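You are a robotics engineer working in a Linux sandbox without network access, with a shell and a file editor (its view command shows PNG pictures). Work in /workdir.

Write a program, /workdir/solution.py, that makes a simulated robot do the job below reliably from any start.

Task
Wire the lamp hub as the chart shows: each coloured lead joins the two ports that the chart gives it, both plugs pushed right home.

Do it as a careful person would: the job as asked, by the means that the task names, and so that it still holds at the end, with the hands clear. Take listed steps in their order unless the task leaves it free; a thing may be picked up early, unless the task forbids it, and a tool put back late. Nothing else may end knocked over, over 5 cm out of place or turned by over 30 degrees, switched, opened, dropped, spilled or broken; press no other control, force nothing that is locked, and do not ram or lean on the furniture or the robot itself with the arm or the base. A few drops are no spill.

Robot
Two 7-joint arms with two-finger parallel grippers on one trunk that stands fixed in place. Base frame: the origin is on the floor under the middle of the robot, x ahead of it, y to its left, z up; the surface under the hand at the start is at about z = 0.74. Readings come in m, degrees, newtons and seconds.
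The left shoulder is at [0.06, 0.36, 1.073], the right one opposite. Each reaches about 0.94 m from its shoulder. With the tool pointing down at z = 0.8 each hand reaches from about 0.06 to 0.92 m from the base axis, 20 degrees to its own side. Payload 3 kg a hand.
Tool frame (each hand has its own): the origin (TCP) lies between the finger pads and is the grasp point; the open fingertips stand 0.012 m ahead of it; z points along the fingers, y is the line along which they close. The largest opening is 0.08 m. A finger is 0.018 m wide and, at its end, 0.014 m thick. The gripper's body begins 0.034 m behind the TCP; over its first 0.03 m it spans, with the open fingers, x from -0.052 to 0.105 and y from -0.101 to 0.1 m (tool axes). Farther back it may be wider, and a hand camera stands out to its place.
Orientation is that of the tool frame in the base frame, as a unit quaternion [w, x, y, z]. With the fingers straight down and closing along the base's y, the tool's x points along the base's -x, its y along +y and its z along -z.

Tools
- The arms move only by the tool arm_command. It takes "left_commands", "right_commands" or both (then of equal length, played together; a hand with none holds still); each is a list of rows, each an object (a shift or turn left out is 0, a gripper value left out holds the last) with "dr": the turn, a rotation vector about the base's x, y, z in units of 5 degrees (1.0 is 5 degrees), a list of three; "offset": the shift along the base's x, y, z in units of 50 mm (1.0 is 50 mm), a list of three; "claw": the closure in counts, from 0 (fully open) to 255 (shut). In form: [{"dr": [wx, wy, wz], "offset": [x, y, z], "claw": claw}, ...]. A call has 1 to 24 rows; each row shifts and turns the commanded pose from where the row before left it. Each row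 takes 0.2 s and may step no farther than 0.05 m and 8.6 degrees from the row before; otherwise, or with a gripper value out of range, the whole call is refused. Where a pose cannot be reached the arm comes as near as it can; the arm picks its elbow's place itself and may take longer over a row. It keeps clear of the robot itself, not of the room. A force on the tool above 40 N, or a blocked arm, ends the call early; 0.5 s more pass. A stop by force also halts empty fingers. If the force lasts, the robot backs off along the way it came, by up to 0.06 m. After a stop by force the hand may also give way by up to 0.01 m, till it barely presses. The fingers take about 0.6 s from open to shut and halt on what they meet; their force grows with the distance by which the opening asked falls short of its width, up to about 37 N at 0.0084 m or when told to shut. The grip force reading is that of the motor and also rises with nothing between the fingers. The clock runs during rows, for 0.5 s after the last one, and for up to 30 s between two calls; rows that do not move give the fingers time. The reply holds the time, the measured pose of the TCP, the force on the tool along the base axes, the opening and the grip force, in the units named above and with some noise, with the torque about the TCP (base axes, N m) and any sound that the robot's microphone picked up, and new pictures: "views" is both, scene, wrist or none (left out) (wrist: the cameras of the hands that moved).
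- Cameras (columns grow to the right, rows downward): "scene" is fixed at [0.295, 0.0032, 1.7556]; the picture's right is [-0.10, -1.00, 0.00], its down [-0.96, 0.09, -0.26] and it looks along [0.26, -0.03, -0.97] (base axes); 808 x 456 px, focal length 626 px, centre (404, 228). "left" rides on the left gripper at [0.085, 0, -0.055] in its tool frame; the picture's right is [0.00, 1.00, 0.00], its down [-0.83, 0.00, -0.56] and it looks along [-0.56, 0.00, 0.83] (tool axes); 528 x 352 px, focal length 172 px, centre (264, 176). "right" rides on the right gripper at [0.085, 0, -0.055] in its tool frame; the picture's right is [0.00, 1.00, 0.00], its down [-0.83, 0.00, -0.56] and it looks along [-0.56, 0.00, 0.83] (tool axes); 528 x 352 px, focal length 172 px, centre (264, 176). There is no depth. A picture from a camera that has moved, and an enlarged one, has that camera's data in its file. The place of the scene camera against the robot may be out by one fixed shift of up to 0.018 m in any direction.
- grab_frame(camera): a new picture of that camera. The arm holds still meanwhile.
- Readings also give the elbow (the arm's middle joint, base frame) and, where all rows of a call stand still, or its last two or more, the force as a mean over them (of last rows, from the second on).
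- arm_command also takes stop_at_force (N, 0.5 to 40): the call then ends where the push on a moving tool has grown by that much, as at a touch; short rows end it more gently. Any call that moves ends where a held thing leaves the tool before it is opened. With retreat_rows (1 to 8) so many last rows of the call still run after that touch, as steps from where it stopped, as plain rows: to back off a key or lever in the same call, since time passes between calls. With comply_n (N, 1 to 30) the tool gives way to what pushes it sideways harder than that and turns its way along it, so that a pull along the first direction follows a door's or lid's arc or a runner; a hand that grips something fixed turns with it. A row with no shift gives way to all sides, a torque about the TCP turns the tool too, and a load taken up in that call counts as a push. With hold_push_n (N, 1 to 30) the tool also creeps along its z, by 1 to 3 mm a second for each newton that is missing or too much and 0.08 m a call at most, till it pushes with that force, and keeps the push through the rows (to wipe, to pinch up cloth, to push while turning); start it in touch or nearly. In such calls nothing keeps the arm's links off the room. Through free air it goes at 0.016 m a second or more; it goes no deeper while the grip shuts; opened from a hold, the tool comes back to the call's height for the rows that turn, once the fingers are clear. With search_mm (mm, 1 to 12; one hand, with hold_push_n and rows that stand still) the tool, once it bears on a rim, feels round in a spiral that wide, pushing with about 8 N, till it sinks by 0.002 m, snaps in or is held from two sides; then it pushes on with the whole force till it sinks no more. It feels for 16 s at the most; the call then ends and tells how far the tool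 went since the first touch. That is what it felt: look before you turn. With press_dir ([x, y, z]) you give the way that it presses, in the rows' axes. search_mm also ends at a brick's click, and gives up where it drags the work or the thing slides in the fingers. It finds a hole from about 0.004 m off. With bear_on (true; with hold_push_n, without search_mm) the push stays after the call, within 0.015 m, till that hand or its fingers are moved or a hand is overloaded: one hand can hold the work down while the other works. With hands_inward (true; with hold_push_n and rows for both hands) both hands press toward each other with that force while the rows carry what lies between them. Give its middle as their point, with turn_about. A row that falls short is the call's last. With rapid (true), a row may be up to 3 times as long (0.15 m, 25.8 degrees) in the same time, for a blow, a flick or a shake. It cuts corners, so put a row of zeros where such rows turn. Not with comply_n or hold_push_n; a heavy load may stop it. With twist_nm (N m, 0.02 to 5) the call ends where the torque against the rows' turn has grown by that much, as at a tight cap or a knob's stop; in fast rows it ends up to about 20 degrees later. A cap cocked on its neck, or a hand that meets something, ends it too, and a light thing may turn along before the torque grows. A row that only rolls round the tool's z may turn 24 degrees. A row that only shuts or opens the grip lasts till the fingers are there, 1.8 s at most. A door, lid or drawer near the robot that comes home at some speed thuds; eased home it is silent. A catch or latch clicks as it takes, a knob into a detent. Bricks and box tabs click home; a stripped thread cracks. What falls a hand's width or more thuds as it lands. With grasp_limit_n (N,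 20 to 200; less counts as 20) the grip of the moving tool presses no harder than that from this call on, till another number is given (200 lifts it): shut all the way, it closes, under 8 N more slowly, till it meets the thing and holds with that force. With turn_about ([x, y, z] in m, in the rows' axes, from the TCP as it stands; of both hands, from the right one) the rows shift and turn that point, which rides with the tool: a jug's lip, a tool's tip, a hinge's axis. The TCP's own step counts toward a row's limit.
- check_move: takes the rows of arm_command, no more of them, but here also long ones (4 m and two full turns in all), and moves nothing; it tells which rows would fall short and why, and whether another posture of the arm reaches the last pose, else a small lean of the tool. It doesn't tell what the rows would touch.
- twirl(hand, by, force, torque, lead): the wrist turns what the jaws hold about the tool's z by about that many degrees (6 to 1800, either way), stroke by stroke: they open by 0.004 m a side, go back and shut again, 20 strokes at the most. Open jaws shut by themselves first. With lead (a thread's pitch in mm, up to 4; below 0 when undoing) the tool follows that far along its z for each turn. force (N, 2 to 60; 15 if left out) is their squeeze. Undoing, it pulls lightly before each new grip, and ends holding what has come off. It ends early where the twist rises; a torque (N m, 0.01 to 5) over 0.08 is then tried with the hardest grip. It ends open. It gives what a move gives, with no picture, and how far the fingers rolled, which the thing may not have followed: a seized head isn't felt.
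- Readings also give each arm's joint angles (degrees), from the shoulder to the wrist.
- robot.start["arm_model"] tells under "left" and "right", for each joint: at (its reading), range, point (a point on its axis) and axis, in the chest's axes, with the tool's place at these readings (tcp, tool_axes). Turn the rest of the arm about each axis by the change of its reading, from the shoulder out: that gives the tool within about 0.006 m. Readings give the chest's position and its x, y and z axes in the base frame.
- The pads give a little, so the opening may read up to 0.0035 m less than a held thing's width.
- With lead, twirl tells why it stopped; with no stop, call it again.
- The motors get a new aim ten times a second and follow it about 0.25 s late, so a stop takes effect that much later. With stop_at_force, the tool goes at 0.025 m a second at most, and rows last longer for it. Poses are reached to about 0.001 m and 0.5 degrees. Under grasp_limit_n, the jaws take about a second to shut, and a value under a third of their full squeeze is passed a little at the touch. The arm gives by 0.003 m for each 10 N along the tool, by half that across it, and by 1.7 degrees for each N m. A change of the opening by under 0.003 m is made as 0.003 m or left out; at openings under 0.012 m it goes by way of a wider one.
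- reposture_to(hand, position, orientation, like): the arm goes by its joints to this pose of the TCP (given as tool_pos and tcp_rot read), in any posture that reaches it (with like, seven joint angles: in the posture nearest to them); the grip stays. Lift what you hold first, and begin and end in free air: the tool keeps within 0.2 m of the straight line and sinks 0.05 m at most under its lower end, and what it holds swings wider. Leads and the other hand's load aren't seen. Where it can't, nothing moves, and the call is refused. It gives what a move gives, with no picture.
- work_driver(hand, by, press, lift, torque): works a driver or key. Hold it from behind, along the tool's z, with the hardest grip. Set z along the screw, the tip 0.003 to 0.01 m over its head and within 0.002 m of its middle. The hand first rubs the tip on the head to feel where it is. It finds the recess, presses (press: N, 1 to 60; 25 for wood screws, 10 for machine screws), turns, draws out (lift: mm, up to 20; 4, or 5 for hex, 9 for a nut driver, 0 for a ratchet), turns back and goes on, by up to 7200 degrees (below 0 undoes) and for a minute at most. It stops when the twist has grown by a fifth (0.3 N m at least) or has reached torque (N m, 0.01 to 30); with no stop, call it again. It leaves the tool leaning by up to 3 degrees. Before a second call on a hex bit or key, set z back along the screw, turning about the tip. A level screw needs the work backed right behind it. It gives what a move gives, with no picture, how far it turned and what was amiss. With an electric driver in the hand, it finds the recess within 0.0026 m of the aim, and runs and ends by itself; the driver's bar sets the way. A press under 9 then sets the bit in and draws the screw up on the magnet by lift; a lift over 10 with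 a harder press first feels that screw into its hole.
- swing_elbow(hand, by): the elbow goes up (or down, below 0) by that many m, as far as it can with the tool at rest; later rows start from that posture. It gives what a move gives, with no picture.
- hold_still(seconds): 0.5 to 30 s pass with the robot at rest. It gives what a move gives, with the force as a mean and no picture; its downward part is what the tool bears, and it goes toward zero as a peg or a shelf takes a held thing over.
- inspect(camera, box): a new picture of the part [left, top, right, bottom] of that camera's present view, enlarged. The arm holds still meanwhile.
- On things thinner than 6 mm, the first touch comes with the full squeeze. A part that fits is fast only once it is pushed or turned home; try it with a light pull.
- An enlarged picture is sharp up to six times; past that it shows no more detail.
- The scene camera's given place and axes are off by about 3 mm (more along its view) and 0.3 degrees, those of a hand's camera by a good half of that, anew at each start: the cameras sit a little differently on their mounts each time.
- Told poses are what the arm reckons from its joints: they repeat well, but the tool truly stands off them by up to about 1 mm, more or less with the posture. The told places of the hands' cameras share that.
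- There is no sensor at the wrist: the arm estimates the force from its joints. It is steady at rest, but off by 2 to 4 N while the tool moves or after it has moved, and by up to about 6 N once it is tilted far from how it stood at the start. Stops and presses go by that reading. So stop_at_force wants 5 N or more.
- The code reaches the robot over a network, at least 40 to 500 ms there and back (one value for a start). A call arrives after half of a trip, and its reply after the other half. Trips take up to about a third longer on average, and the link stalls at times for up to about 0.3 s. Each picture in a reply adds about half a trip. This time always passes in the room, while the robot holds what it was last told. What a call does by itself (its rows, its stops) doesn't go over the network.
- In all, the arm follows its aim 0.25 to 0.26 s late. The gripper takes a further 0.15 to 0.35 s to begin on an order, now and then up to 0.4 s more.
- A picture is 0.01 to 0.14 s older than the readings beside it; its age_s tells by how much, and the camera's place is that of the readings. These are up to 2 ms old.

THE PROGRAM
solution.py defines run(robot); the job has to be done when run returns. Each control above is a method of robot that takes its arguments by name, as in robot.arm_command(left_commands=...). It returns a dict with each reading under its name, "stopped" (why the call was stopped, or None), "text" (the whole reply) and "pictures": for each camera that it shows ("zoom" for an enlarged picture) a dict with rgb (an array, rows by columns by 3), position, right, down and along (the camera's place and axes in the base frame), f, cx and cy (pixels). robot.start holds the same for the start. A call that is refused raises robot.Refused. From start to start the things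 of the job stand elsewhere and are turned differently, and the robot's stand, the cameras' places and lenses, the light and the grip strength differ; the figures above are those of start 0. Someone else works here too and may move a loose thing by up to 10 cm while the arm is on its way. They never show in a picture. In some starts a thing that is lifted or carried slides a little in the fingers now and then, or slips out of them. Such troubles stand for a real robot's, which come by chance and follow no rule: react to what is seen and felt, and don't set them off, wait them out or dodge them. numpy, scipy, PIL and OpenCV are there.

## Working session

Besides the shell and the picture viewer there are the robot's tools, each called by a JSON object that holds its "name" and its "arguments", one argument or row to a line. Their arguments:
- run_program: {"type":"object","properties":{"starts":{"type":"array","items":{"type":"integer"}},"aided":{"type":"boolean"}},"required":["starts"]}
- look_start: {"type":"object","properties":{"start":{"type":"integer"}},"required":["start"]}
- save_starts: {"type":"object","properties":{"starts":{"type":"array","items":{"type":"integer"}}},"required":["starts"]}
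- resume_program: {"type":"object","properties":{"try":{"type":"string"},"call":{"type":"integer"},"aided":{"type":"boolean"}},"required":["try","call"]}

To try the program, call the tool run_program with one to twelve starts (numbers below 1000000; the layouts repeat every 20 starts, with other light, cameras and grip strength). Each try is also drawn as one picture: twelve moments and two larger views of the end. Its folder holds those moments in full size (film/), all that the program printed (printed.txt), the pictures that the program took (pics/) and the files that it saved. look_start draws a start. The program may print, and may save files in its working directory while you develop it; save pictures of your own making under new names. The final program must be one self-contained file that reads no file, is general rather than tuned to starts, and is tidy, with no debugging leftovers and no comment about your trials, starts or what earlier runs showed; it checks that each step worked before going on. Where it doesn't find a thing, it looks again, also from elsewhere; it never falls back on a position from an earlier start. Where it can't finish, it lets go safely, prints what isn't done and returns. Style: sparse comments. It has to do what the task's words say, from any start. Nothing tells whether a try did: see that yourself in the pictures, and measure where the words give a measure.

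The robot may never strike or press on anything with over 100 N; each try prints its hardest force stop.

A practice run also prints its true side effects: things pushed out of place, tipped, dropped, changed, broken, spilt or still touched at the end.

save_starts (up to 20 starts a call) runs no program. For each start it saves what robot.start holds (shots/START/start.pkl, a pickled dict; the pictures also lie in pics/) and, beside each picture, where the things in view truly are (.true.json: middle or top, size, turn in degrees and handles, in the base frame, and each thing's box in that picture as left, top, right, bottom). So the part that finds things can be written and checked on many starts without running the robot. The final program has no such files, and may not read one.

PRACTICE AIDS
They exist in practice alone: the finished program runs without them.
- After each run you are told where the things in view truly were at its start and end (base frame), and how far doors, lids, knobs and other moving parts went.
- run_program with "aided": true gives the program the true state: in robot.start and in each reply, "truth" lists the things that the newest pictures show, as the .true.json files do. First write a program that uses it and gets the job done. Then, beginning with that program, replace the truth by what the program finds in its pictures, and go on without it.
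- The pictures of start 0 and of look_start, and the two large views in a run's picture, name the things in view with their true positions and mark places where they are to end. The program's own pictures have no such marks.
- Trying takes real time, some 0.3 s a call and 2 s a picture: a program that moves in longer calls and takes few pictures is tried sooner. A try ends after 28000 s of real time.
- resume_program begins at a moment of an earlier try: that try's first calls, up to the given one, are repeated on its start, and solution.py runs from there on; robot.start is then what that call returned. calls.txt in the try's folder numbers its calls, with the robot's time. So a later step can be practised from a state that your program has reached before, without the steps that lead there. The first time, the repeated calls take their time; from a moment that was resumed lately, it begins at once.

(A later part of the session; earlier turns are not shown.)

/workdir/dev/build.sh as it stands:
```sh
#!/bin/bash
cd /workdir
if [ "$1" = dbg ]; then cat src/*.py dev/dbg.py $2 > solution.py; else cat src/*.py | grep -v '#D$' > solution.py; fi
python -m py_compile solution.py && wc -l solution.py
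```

```bash
cd /workdir; cat src/4_job.py
```

```text
TIME_LIMIT = 7000


class Job:
    def __init__(self, robot):
        self.robot = robot
        self.arms = [Arm(robot, side) for side in ('left', 'right')]
        self.floor = 0.75
        self.hub = self.takes = self.lettering = self.room = None
        self.filled, self.snapped, self.home = set(), set(), set()
        self.failed_grasps, self.false_plugs = [], []

    def travel(self, arm, position, turn=hand_turn(), opening=None):
        """Move the empty hand through free air, rising first if it is low."""
        clear = self.floor + 0.095
        if arm.aim[2] < clear - 0.005:
            arm.go(np.r_[arm.aim[:2], clear])
        arm.reach(position, turn=turn, opening=opening)

    def park(self, arm):
        spot = np.array([0.42, 0.55 * arm.sign, self.floor + 0.25])
        if np.linalg.norm(arm.aim - spot) > 0.01:
            self.travel(arm, spot)

    def other(self, arm):
        return self.arms[arm is self.arms[0]]

    def take_turn(self, arm):
        self.park(self.other(arm))

    def label(self, arm, view, distance, plugs_hidden=False):
        """Tell the leads in a picture by their colours, leaving out the hub."""
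        hub = self.hub
        view.hide(hub.points(hub.places[[0, -1]] + [0.04, -0.04], [0.009, -0.06], self.floor + np.array([0, BOX_HEIGHT])))
        for port in self.filled if plugs_hidden else ():
            view.hide(hub.ports[port] + grid([-BARREL - RELIEF, 0], [-0.009, 0.009], [-0.008, 0.008]))
        return view.classify(arm.grey, distance)

    def view(self, arm, points):
        """A labelled picture of the board around these points."""
        view = arm.hide_fingers(arm.look(points))
        return self.label(arm, view, view.depth(points.mean(0)))

    # Getting to know the board

    def find_board(self):
        """Guess the row of ports from the row of plugs that lies before it."""
        for x in (0.45, 0.56, 0.38):
            plugs = []
            for arm in self.arms:
                self.travel(arm, np.array([x, 0.2 * arm.sign, self.floor + 0.27]), opening=0.0)
            for arm in self.arms:
                view = arm.look(arm.position * [1, 1, 0] + grid([-0.1, 0.28], [-0.3, 0.3], [self.floor]))
                grey = mat_grey(view, self.floor)
                if grey is None:
                    break
                arm.grey = grey
                view.classify(grey, 0.36)
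                plugs += [pose for colour in HUES for score, pose in spot_plugs(view, colour, self.floor + RADIUS)
                          if score > 0.85 and abs(wrap(pose[3])) < 25]
            else:
                plugs = np.array(plugs).reshape(-1, 5)
                log('board plugs', len(plugs))  #D
                if len(plugs) >= 8:
                    x = np.median(plugs[:, 0])
                    y = plugs[np.abs(plugs[:, 0] - x) < 0.03, 1]
                    return Hub(np.array([[x + 0.06, y.max(), 0.0], [x + 0.06, y.min(), 0.0]]))
        raise Setback('the leads were not found')

    def scan_ports(self, arm, rough, shift):
        self.take_turn(arm)
        views = []
        for k, u in enumerate(arm.sign * (np.linspace(0.3, -0.02, 5) + shift)):
            d, z = (0.06, 0.15) if k % 2 else (0.0, 0.13)
            self.travel(arm, arm.within_reach(rough.point(u, d, self.floor + z)))
            view = arm.look(rough.points([u - 0.14, u + 0.14], [-0.02, 0.07], [self.floor + 0.03]))
            views.append(arm.hide_fingers(view))
        return find_holes(views, self.floor)

    def find_ports(self):
        """Each arm keeps the ports as its own camera sees them, so that the camera's error cancels."""
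        rough = self.find_board()
        seen = [np.zeros((0, 3)) for _ in self.arms]
        for shift in (0.0, 0.04, -0.04):
            seen = [merged(holes, self.scan_ports(arm, rough, shift)) for arm, holes in zip(self.arms, seen)]
            ports = merged(*seen)
            gaps = [np.linalg.norm(ports[:, None] - holes, axis=-1) for holes in seen]
            known = [gap.min(1, initial=1.0) < 0.012 for gap in gaps]
            log('holes', [len(h) for h in seen], len(ports))  #D
            if len(ports) == 2 * len(COLOURS) and (known[0] & known[1]).any():
                break
        else:
            raise Setback('the ports were not all found')
        left, right = [holes[gap.argmin(1)] for holes, gap in zip(seen, gaps)]
        apart = (left - right)[known[0] & known[1]].mean(0)
        self.arms[0].ports = np.where(known[0][:, None], left, right + apart)
        self.arms[1].ports = np.where(known[1][:, None], right, left - apart)
        self.hub, self.lettering = Hub((self.arms[0].ports + self.arms[1].ports) / 2), None
        log('hub', self.hub.origin, self.hub.yaw, 'apart', apart, self.hub.places)  #D

    def find_wiring(self):
        hub = self.hub
        for (d, height, pitch), arm in itertools.product(((0.05, 0.25, 42), (0.09, 0.3, 35), (0.04, 0.2, 50)),
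                                                         self.arms[::-1]):
            self.take_turn(arm)
            self.travel(arm, hub.point(0.0, d, self.floor + height), hand_turn(hub.yaw, pitch))
            view = arm.look(arm.to_base(grid([0.085, -0.07], [-0.115, 0.115], [0.1])))
            self.takes = read_chart(view.classify(arm.grey, 0.3), hub.places)
            log('chart', self.takes)  #D
            if self.takes:
                return
        raise Setback('the chart could not be read')

    def feel_floor(self, arm):
        """Touch a bare place on the board with shut fingers."""
        self.take_turn(arm)
        spots, costs = self.room.spots()
        for spot in spots[np.argsort(costs + arm.strain(spots) + 3 * np.abs(self.hub.u(spots) - 0.12 * arm.sign))[:3]]:
            self.travel(arm, np.r_[spot[:2], self.floor + 0.095], opening=0.0)
            arm.go(np.r_[spot[:2], self.floor + TIP + 0.02])
            touched = not arm.go(np.r_[spot[:2], self.floor + TIP - 0.015], step=0.002, stop_at_force=6)
            level = arm.position[2] - TIP
            log('floor', arm.side, spot, touched, level)  #D
            arm.go(arm.aim + 0.03 * UP)
            if touched and level < self.floor + 0.015:
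                arm.floor, arm.seen_floor = level, level + 0.004
                return
        raise Setback('the board was not felt')

    def overview(self, attempt=0):
        """The board from four places above it, which differ at each attempt."""
        for _ in range(3):
            views = []
            for shift in ((0.1, -0.1), (0.15, -0.04), (0.04, -0.15))[attempt % 3]:
                for arm in sorted(self.arms, key=lambda arm: arm.sign * self.hub.u(arm.aim)):
                    self.travel(arm, self.hub.point(0.2 * arm.sign + shift, 0.18, self.floor + 0.25), opening=0.0)
                    arm.unwind()
                for arm in self.arms:
                    area = self.hub.points(self.hub.u(arm.aim) + np.array([-0.25, 0.25]), [0.0, 0.32], [self.floor])
                    views.append(arm.hide_fingers(arm.look(area)))
            if self.follow_hub(views) < 0.01:
                break
        return [self.label(arm, view, 0.31, True) for arm, view in zip(2 * self.arms, views)]

    def follow_hub(self, views):
        """Move the ports along with the hub, which slides easily. Returns how far they went."""
        if self.lettering is None:
            self.lettering = Lettering(self.hub, views, self.floor + BOX_HEIGHT, [arm.ports for arm in self.arms])
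            return 0.0
        before = self.hub.ports
        self.arms[0].ports, self.arms[1].ports = self.lettering.follow(views)
        self.hub = Hub((self.arms[0].ports + self.arms[1].ports) / 2)
        return np.linalg.norm(self.hub.ports - before, axis=1).max()

    def open_ports(self, colour):
        return [port for port, wanted in enumerate(self.takes) if wanted == colour and port not in self.filled]

    def loose_plugs(self, views, colour):
        """The likeliest poses of this lead's unplugged ends, from left to right."""
        found = []
        for view in views:
            for score, pose in spot_plugs(view, colour, self.floor + RADIUS):
                u, d = abs(self.hub.u(pose[:3])) - self.hub.places[0], self.hub.d(pose[:3])
                failed = sum(c == colour and np.linalg.norm(p - pose[:3]) < 0.02 for c, p in self.false_plugs)
                if u < 0.16 and 0.012 < d < 0.34:
                    found.append((score - doubt(view, pose) - 0.15 * (failed + (u > 0.11 or d < 0.035)), pose))
        plugs = []
        for score, pose in sorted(found, key=lambda item: -item[0]):
            if score > 0.4 and all(np.linalg.norm(pose[:2] - other[:2]) > 0.025 for other in plugs):
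                plugs.append(pose)
        log('loose', colour, [(round(s, 2), round(self.hub.u(p[:3]) * 1e3), round(self.hub.d(p[:3]) * 1e3), round(p[3])) for s, p in sorted(found, key=lambda item: -item[0])[:8]])  #D
        return sorted(plugs[:len(self.open_ports(colour))], key=lambda pose: -pose[1])

    # Handling a plug

    def close_views(self, arm, centre):
        hub, views = self.hub, []
        for aside, ahead in ((0.05, 0.015), (-0.05, 0.015), (0.0, 0.07)):
            station = hub.point(hub.u(centre) + aside, max(hub.d(centre) - ahead, -0.04), self.floor + 0.1)
            self.travel(arm, arm.within_reach(station), opening=0.0)
            views.append(self.view(arm, centre + grid([-0.07, 0.07], [-0.07, 0.07], [0.0])))
        return views

    def study(self, arm, colour, rough):
        """Look at a plug from three sides, and farther along its cord if it is hemmed in. Returns its pose and a grasp."""
        hub, own = self.hub, COLOURS.index(colour)
        centre = rough[:3] - 0.028 * heading(rough[3])
        views = self.close_views(arm, centre)
        plug = triangulate_plug(views, colour, rough, self.floor + RADIUS)
        log('study', colour, 'rough', rough, 'fit', plug)  #D
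        if plug is None or hub.d(plug[:3]) < 0.035 and plug[2] > self.floor + 0.025:
            self.false_plugs.append((colour, rough[:3]))
            raise Setback(f'no loose {colour} plug was seen from close by')
        arm.seen_floor = np.clip(plug[2] - RADIUS, arm.floor - 0.004, arm.seen_floor)
        plug[4] *= abs(plug[4]) > 3
        points, labels = carve(views, centre, self.floor)
        grasp = choose_grasp(hub, arm, plug, points, labels == own, self.failed_grasps)
        cord = follow_cord(plug, points[labels == own])
        if grasp.cost > 55 and cord:
            farther = cord[-1][0] - 0.025 * cord[-1][1]
            if np.isfinite(arm.strain(farther)):
                more, more_labels = carve(self.close_views(arm, farther), farther, self.floor)
                old, new = [(seen - (centre + farther) / 2)[:, :2] @ (farther - centre)[:2] > 0 for seen in (points, more)]
                points, labels = np.r_[points[~old], more[new]], np.r_[labels[~old], more_labels[new]]
                grasp = choose_grasp(hub, arm, plug, points, labels == own, self.failed_grasps)
        return plug, grasp

    def pick(self, arm, colour, rough):
        plug, grasp = self.study(arm, colour, rough)
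        self.failed_grasps.append(grasp.position)
        turn = hand_turn(grasp.yaw, grasp.pitch)
        self.travel(arm, np.r_[grasp.position[:2], self.floor + 0.095], turn)
        arm.reach(grasp.position + 0.05 * UP, stop_at_force=10)

        now = plug
        if grasp.kind != 'cord':
            view = self.view(arm, plug[:3] + grid([-0.045, 0.045], [-0.045, 0.045], [0.0]))
            now, share = fit_plug([view], colour, plug, [0.004, 0.004, 0.0001, 5, 0.1])
            log('last look', (now - plug) * [1e3, 1e3, 1e3, 1, 1], 'share %.2f' % share)  #D
            if share < 0.35 or abs(now[3] - plug[3]) > 6:
                raise Setback(f'the {colour} plug has moved')
        position = grasp.position + (now - plug)[:3] - turn.apply([0.0, arm.seen_middle or 0.0, 0.0])
        aim = position + (arm.aim - arm.position) * [1, 1, 0]

        arm.reach(aim + 0.03 * UP, aim + 0.014 * UP, stop_at_force=9)
        arm.grip(grasp.opening)
        kind = grasp.kind
        if not arm.go(aim, step=0.0025, stop_at_force=10) or arm.force[2] > 7:
            short = arm.position[2] - position[2]
            hold = now[2] - arm.seen_floor - (arm.position[2] - TIP - arm.floor)
            if short > 0.001 and (kind == 'cord' or hold < 0.0007):
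                raise Setback(f'the fingers met something beside the {colour} plug')
            kind = 'barrel' if short > 0.001 and hold < 0.003 else kind
            arm.go(arm.aim + 0.0004 * UP)
            if arm.force[2] > 7:
                arm.go(arm.aim + 0.001 * UP)
        load = Load(colour, arm.to_tool(now[:3]), arm.rotation.inv().apply(heading(now[3], now[4])), kind)
        arm.grip(0.0)
        log('gripped', arm.width, load, 'z %.4f' % (arm.position[2] - position[2]))  #D
        if not 0.001 < arm.width < 0.0107:
            self.let_go(arm)
            raise Setback(f'the fingers did not shut on the {colour} plug alone')
        if kind == 'firm' and arm.width > 0.0085:
            load.middle[1], load.axis = arm.seen_middle or 0.0, unit(load.axis * [1, 0, 1])
        elif kind == 'firm':
            load.kind = 'barrel'
        return load

    def carry(self, arm, load, position, turn):
        """Lift the plug backward, out from under any cord, and bring it over that position."""
        hub, high, held = self.hub, self.floor + 0.1, arm.width
        back = arm.aim - 0.03 * unit(arm.rotation.apply(load.axis) * [1, 1, 0])
        above = hub.point(hub.u(back), max(hub.d(back), 0.09), high)
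        beyond = hub.point(hub.u(position), max(hub.d(position), 0.09), high)
        way_back = [(arm.aim + 0.002 * UP, arm.turn)]
        for stops, spin in (([arm.aim + 0.008 * UP, above], arm.turn), ([beyond], turn), ([position], turn)):
            for path in (stops, stops[-1:], stops[-1:]):
                arrived = arm.go(*path, turn=spin, stop_at_force=8)
                if arm.width < 0.5 * held:
                    raise Setback(f'the {load.colour} plug slipped out of the fingers')
                if arrived or arm.tension > 6:
                    break
            if not arrived or arm.tension > 6:
                for place, posed in way_back[::-1]:
                    arm.go(place, turn=posed, stop_at_force=14)
                self.let_go(arm)
                raise Setback(f'the {load.colour} lead is caught')
            way_back.append((arm.aim, arm.turn))

    def lay_down(self, arm, load, spot, yaw):
        """Lay the plug on the board tail first, so that its cord lies straight."""
        hand_yaw = angles(load.hand_pose(spot, yaw)[1].apply([-1, 0, 0]))[0]
        yaw += np.clip(hand_yaw, *arm.yaw_range(spot)) - hand_yaw
        position, turn = load.hand_pose(spot, yaw)
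        position[2] = arm.floor + TIP + 0.003
        self.carry(arm, load, position + 0.02 * heading(yaw) + 0.04 * UP, turn)
        arm.go(position + 0.008 * UP, position, step=0.003, stop_at_force=7)
< truncated lines 280-292 >
... 0]
        log('drag', way * 1e3)  #D
        low = np.r_[arm.aim[:2], max(arm.aim[2], arm.floor + TIP + 0.008)]
        hop = 0.045 * UP * (self.room.clearance(low + np.linspace(0.3, 1, 8)[:, None] * way) < 0.016)
        log('NOTE hop') if hop.any() else None  #D
        for _ in range(2):
            stops = [low, low + 0.2 * way + hop, low + 0.8 * way + hop, low + way]
            if arm.go(*[stop for stop in stops if (stop - arm.aim) @ way > -1e-5], step=0.01, stop_at_force=8):
                break
            if arm.tension > 5:
                arm.go(arm.aim - 0.01 * unit(way))
                break
        self.let_go(arm)

    def let_go(self, arm, height=0.18):
        arm.grip(max(0.02, arm.width + 0.008))
        self.withdraw(arm, height)

    def withdraw(self, arm, height=0.18):
        """Rise slowly. A cord that clings to a finger is shed by giving way to it and narrowing the fingers."""
        for _ in range(10):
            risen = arm.go(np.r_[arm.aim[:2], max(self.floor + height, arm.aim[2])], stop_at_force=7)
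            if arm.tension > 6:
                log('NOTE hooked', arm.force)  #D
                arm.go(arm.aim + 0.012 * unit(arm.force * [1, 1, 0.3]), stop_at_force=8)
                arm.grip(0.013)
            elif risen:
                return

    def check_load(self, arm, load):
        """See how the plug sits in the fingers, where it may have slid."""
        if arm.width < 0.005:
            raise Setback(f'the {load.colour} plug slipped out of the fingers')
        expected = load.pose(arm)
        view = arm.look(expected[:3] + grid([-0.035, 0.048], [-0.02, 0.02], [0.0]))
        pose, score = fit_held_plug(view, expected)
        log('in hand', (pose - expected) * [1e3, 1e3, 1e3, 1, 1], 'share %.2f' % (score + 0.25), 'SLID' * bool(abs(pose[4] - expected[4]) > 2.5 or np.linalg.norm((pose - expected)[[0, 2]]) > 0.0015), 'w', arm.width)  #D
        keep('held', view=view.picture, expected=expected, position=arm.position, rotation=arm.rotation.as_quat(), grey=arm.grey, colour=load.colour, middle=load.middle)  #D
        if score > 0.5:
            axis = heading(pose[3], pose[4])
            if abs(pose[4] - expected[4]) > 2.5:
                load.axis = arm.rotation.inv().apply(axis)
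            load.middle = arm.to_tool(pose[:3] + BARREL / 2 * axis) - BARREL / 2 * load.axis
            arm.seen_middle = load.middle[1]

    # Plugging in

    def hold_hub(self, helper, port):
        """Press down on a box with the free hand, so that the hub does not slide away from the plug."""
        costs = holding_costs(self.hub, helper, port)
        if helper.bearing or np.isinf(costs.min()):
            return
        top = self.hub.point(self.hub.rests[costs.argmin()], -0.022, self.floor + BOX_HEIGHT + TIP)
        self.travel(helper, top + 0.035 * UP, hand_turn(self.hub.yaw, 20), opening=0.014)
        helper.bearing = True
        helper.go(top + 0.006 * UP)
        if helper.go(top - 0.012 * UP, step=0.001, stop_at_force=7):
            raise Setback('the hub was not felt')
        for _ in range(3):
            helper.send([{}] * 4, hold_push_n=25, press_dir=[0, 0, -1], bear_on=True)
            log('holding at', self.hub.rests[costs.argmin()], helper.position, helper.force)  #D
            if helper.force[2] > 12:
                break

    def release_hub(self):
        for arm in self.arms:
            if arm.bearing:
                arm.bearing = False
                arm.go(arm.aim + 0.05 * UP)
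                arm.rest()

    def gap(self, arm, load, port):
        return (arm.ports[port] - arm.to_base(load.middle + BARREL / 2 * load.axis)) @ self.hub.into

    def push_home(self, arm, load, port):
        """Push on in small steps, yielding to side loads, until the plug snaps in or goes no farther.

        False if it skids aside instead, as it does outside its hole."""
        into, start, skids = self.hub.into, arm.position, False
        trace = []  #D
        for _ in range(20):
            skids = np.linalg.norm(np.cross(arm.position - start, into)) > 0.004 and 'snap' not in arm.sounds
            if skids or 'snap' in arm.sounds or -arm.force @ into > 31 or self.gap(arm, load, port) < -0.005:
                break
            aside = np.clip(0.00018 * (arm.force - arm.force @ into * into), -0.0007, 0.0007)
            if not arm.go(arm.aim + 0.0012 * into + aside):
                break
            trace.append('%.1f/%.0f,%.0f,%.0f' % (1e3 * self.gap(arm, load, port), -arm.force @ into, arm.force[1], arm.force[2]))  #D
        log('push', arm.side, port, *trace, arm.sounds, 'w', arm.width)  #D
        log('NOTE skid', arm.position - start) if skids else None  #D
        if 'snap' in arm.sounds:
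            self.snapped.add(port)
        arm.go(arm.aim + ((arm.position - arm.aim) @ into - 0.0003) * into)
        return not skids

    def plug_in(self, arm, load, port):
        into = self.hub.into
        ready = arm.ports[port] - (BARREL / 2 + PIN + 0.01) * into
        position, turn = load.hand_pose(ready, self.hub.yaw)
        self.carry(arm, load, position + 0.025 * UP - 0.01 * into, turn)
        self.hold_hub(self.other(arm), port)
        for attempt in range(3):
            arm.reach(position, turn=turn, stop_at_force=12)
            self.check_load(arm, load)
            position, turn = load.hand_pose(ready, self.hub.yaw)
            arm.reach(position, turn=turn, stop_at_force=12)
            mouth = arm.aim + arm.ports[port] - arm.to_base(load.middle + (BARREL / 2 + PIN) * load.axis)
            arm.sounds = ''
            arm.go(mouth - 0.005 * into, mouth + (PIN - 0.003) * into, step=0.003, stop_at_force=8)
            log('entered gap %.1f force' % (1e3 * self.gap(arm, load, port)), arm.force, arm.sounds)  #D
            if self.gap(arm, load, port) > PIN - 0.005:
                arm.send([{}] * 6, hold_push_n=10, search_mm=4, press_dir=into.tolist())
                arm.rest()
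                log('searched gap %.1f force' % (1e3 * self.gap(arm, load, port)), arm.force, arm.sounds)  #D
            if self.gap(arm, load, port) < PIN - 0.005 and self.push_home(arm, load, port):
                return self.let_go(arm, 0.095)
            arm.go(arm.aim - (PIN + 0.008 - min(self.gap(arm, load, port), PIN)) * into)
        raise Setback(f'the {load.colour} plug did not find its port')

    def seat_gap(self, arm, port):
        """How far the plug in this port stands proud, or None if no plug of the right colour is in it."""
        hub, colour = self.hub, self.takes[port]
        poses = np.array([np.r_[arm.ports[port] - (BARREL / 2 + gap) * hub.into + aside * hub.left, hub.yaw, 0.0]
                          for gap in np.arange(-0.007, PIN, 0.0005) for aside in np.linspace(-0.002, 0.002, 5)])
        for aside in (0.0, 0.04 * arm.sign):
            self.travel(arm, arm.within_reach(hub.point(hub.places[port] + aside, -0.035, self.floor + 0.1)))
            view = arm.look(arm.ports[port] + grid([-0.06, 0.02], [-0.03, 0.03], [0.0])).classify(arm.grey, 0.13, 0.92)
            view.shows = lambda points: colour != 'white' or hub.d(points) > 0.012
            scores = agreement([view], colour, poses, 0.001) + agreement([view], colour, poses, 0.0005)
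            pose, share = fit_plug([view], colour, poses[scores.argmax()], [0.003, 0.001, 0.0002, 2, 1])
            gap = (arm.ports[port] - pose[:3]) @ hub.into - BARREL / 2
            log('seated', arm.side, port, colour, 'gap %.2f' % (1e3 * gap), 'aside %.2f' % (1e3 * (pose[:3] - arm.ports[port]) @ hub.left), 'score %.2f share %.2f' % (scores.max(), share), 'snapped' * (port in self.snapped))  #D
            if scores.max() > 0.6 and share > 0.4:
                return gap
        return None

    def push_again(self, arm, port, gap):
        """Grip a plug that stands proud behind its barrel, where it cannot slide, and push it home."""
        hub, turn = self.hub, hand_turn(self.hub.yaw)
        middle = arm.ports[port] - (BARREL / 2 + gap) * hub.into
        position = middle - (BARREL + FINGER_WIDTH + 0.004) / 2 * hub.into + (TIP - 0.007 + arm.floor - arm.seen_floor) * UP
        position -= turn.apply([0.0, arm.seen_middle or 0.0, 0.0])
        self.hold_hub(self.other(arm), port)
        self.travel(arm, position + 0.05 * UP, turn, opening=0.018)
        arm.reach(position + (arm.aim - arm.position) * [1, 1, 0], step=0.01, stop_at_force=9)
        load = Load(self.takes[port], arm.to_tool(middle), turn.inv().apply(hub.into), 'firm')
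        arm.grip(0.0)
        arm.sounds = ''
        self.push_home(arm, load, port)
        self.let_go(arm, 0.095)

    def check_port(self, arm, port):
        """See whether the plug is in its port, and push it again until it has snapped home."""
        for attempt in range(3):
            gap = self.seat_gap(arm, port)
            if gap is None and port not in self.snapped:
                return self.filled.discard(port)
            self.filled.add(port)
            if port in self.snapped or attempt == 2 or attempt and gap < 0.0008:
                break
            self.push_again(arm, port, gap)

    def recover(self):
        """Put down whatever a hand holds and lift it clear."""
        self.release_hub()
        for arm in self.arms:
            if 0.001 < arm.width < 0.016 and arm.reply[arm.side + '_finger_force'] > 5 and self.room:
                arm.go(arm.aim - max(0.09 - self.hub.d(arm.aim), 0) * self.hub.into, stop_at_force=10)
                spot = self.room.best(lambda points: excess(np.linalg.norm((points - arm.aim)[..., :2], axis=-1), 0.04))
                arm.go(np.r_[spot[:2], max(arm.aim[2], self.floor + 0.06)], turn=hand_turn(self.hub.yaw), stop_at_force=10)
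                arm.go(np.r_[arm.aim[:2], arm.floor + TIP + 0.004], step=0.01, stop_at_force=7)
                self.let_go(arm)
            elif arm.aim[2] < self.floor + 0.09:
                self.withdraw(arm)

    # The job

    def advance(self, colour, attempt):
        """Make one move toward wiring this lead."""
        views = self.overview(attempt)
        hub, ports = self.hub, self.open_ports(colour)
        log_plugs(self, views)  #D
        plugs = self.loose_plugs(views, colour)
        if len(plugs) < len(ports):
            raise Setback(f'a {colour} plug was not found')
        ends = [pose[:3] for pose in plugs] + [hub.ports[port] for port in self.filled if self.takes[port] == colour]
        self.room = Room(hub, views, self.floor, COLOURS.index(colour))
        moves = rank_moves(hub, self.arms, ends, ports, self.room)
        if not moves:
            raise Setback(f'the {colour} lead is out of reach')
        cost, end, arm, target = moves[0]
        log('MOVE', colour, (round(hub.u(ends[end]) * 1e3), round(hub.d(ends[end]) * 1e3), round(plugs[end][3])), arm.side, 'port %d' % target if np.isscalar(target) else (round(hub.u(target) * 1e3), round(hub.d(target) * 1e3)), 'cost %.1f' % cost)  #D

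        self.take_turn(arm)
        with arm.blaming(ends[end]):
            load = self.pick(arm, colour, plugs[end])
        if load.kind == 'cord':
            self.drag_clear(arm, load)
        elif np.isscalar(target) and load.kind == 'firm':
            with arm.blaming(hub.ports[target] - BARREL / 2 * hub.into):
                self.plug_in(arm, load, target)
                self.check_port(arm, target)
                self.release_hub()
                if target not in self.filled:
                    raise Setback(f'the {colour} plug did not stay in its port')
        else:
            if np.isscalar(target):
                arm.troubles.append(ends[end])
                target = self.room.best(lambda points: excess(np.linalg.norm(points - arm.aim, axis=-1), 0.1)
                                        + np.minimum(arm.trouble(points), 50))
            apart = hub.u(target) - hub.u(ends[1 - end])
            with arm.blaming(target):
                self.lay_down(arm, load, target, hub.yaw + np.clip(110 * (apart - np.clip(apart, -0.05, 0.05)), -30, 30))
        self.failed_grasps.pop()

    def wire(self, colour):
        attempt = 0
        for _ in range(14):
            if not self.open_ports(colour) or max(arm.reply['time'] for arm in self.arms) > TIME_LIMIT:
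                return
            try:
                self.advance(colour, attempt)
                attempt = 0
            except (Setback, self.robot.Refused) as setback:
                log('SETBACK', setback)  #D
                attempt += 1
                self.recover()
            if attempt == 4 and not self.filled:
                self.find_ports()

    def check_all(self, attempt):
        """Look at every port. A plug is home if it stands no prouder than its neighbours that snapped in."""
        self.overview(attempt)
        owners = [self.arms[int(place < 0)] for place in self.hub.places]
        gaps = {}
        for port, arm in enumerate(owners):
            self.take_turn(arm)
            gap = self.seat_gap(arm, port)
            if gap is not None:
                gaps[port] = gap
        self.filled = set(gaps)
        self.snapped &= self.filled
        level = {port: np.median([gaps[other] for other in sorted(self.snapped, key=lambda k: abs(k - port))[:5]] or [0])
                 for port in gaps}
        self.home = {port for port in gaps if gaps[port] < level[port] + 0.0022}
        log('home', sorted(self.home), 'proud', sorted(self.filled - self.home))  #D
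        for port in sorted(self.filled - self.home):
            self.snapped.discard(port)
            self.take_turn(owners[port])
            self.check_port(owners[port], port)
            self.release_hub()

    def work(self):
        self.find_ports()
        self.find_wiring()
        views = self.overview()
        self.room = Room(self.hub, views, self.floor)
        for arm in self.arms:
            self.feel_floor(arm)
        self.floor = np.mean([arm.floor for arm in self.arms])
        order = wiring_order(self.hub, self.takes, {colour: self.loose_plugs(views, colour) for colour in COLOURS})
        log('order', order)  #D
        for attempt in range(4):
            for colour in order:
                self.wire(colour)
            try:
                self.check_all(attempt)
            except (Setback, self.robot.Refused) as setback:
                log('SETBACK', setback)  #D
                self.recover()
            if len(self.home) == len(self.takes):
                break


def run(robot):
    robot = Spy(robot)  #D
    job = Job(robot)
    try:
        job.work()
    except (Setback, robot.Refused) as trouble:
        print(trouble)
        log('TROUBLE', trouble)  #D
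        job.recover()
    for arm in job.arms:
        job.park(arm)
    undone = {colour for port, colour in enumerate(job.takes or COLOURS) if port not in job.home}
    print('Not wired: ' + ', '.join(sorted(undone)) if undone else 'All leads are wired as the chart shows.')
    log('END', undone)  #D
```

```bash
cd /workdir; sed -i 's/^TIME_CAP = .*/TIME_CAP = 2600/' dev/dbg.py; dev/build.sh dbg; ls runs | tail -5
```

```text
1513 solution.py
012_start129
012_start131
012_start132
013_start126
014_start126
```

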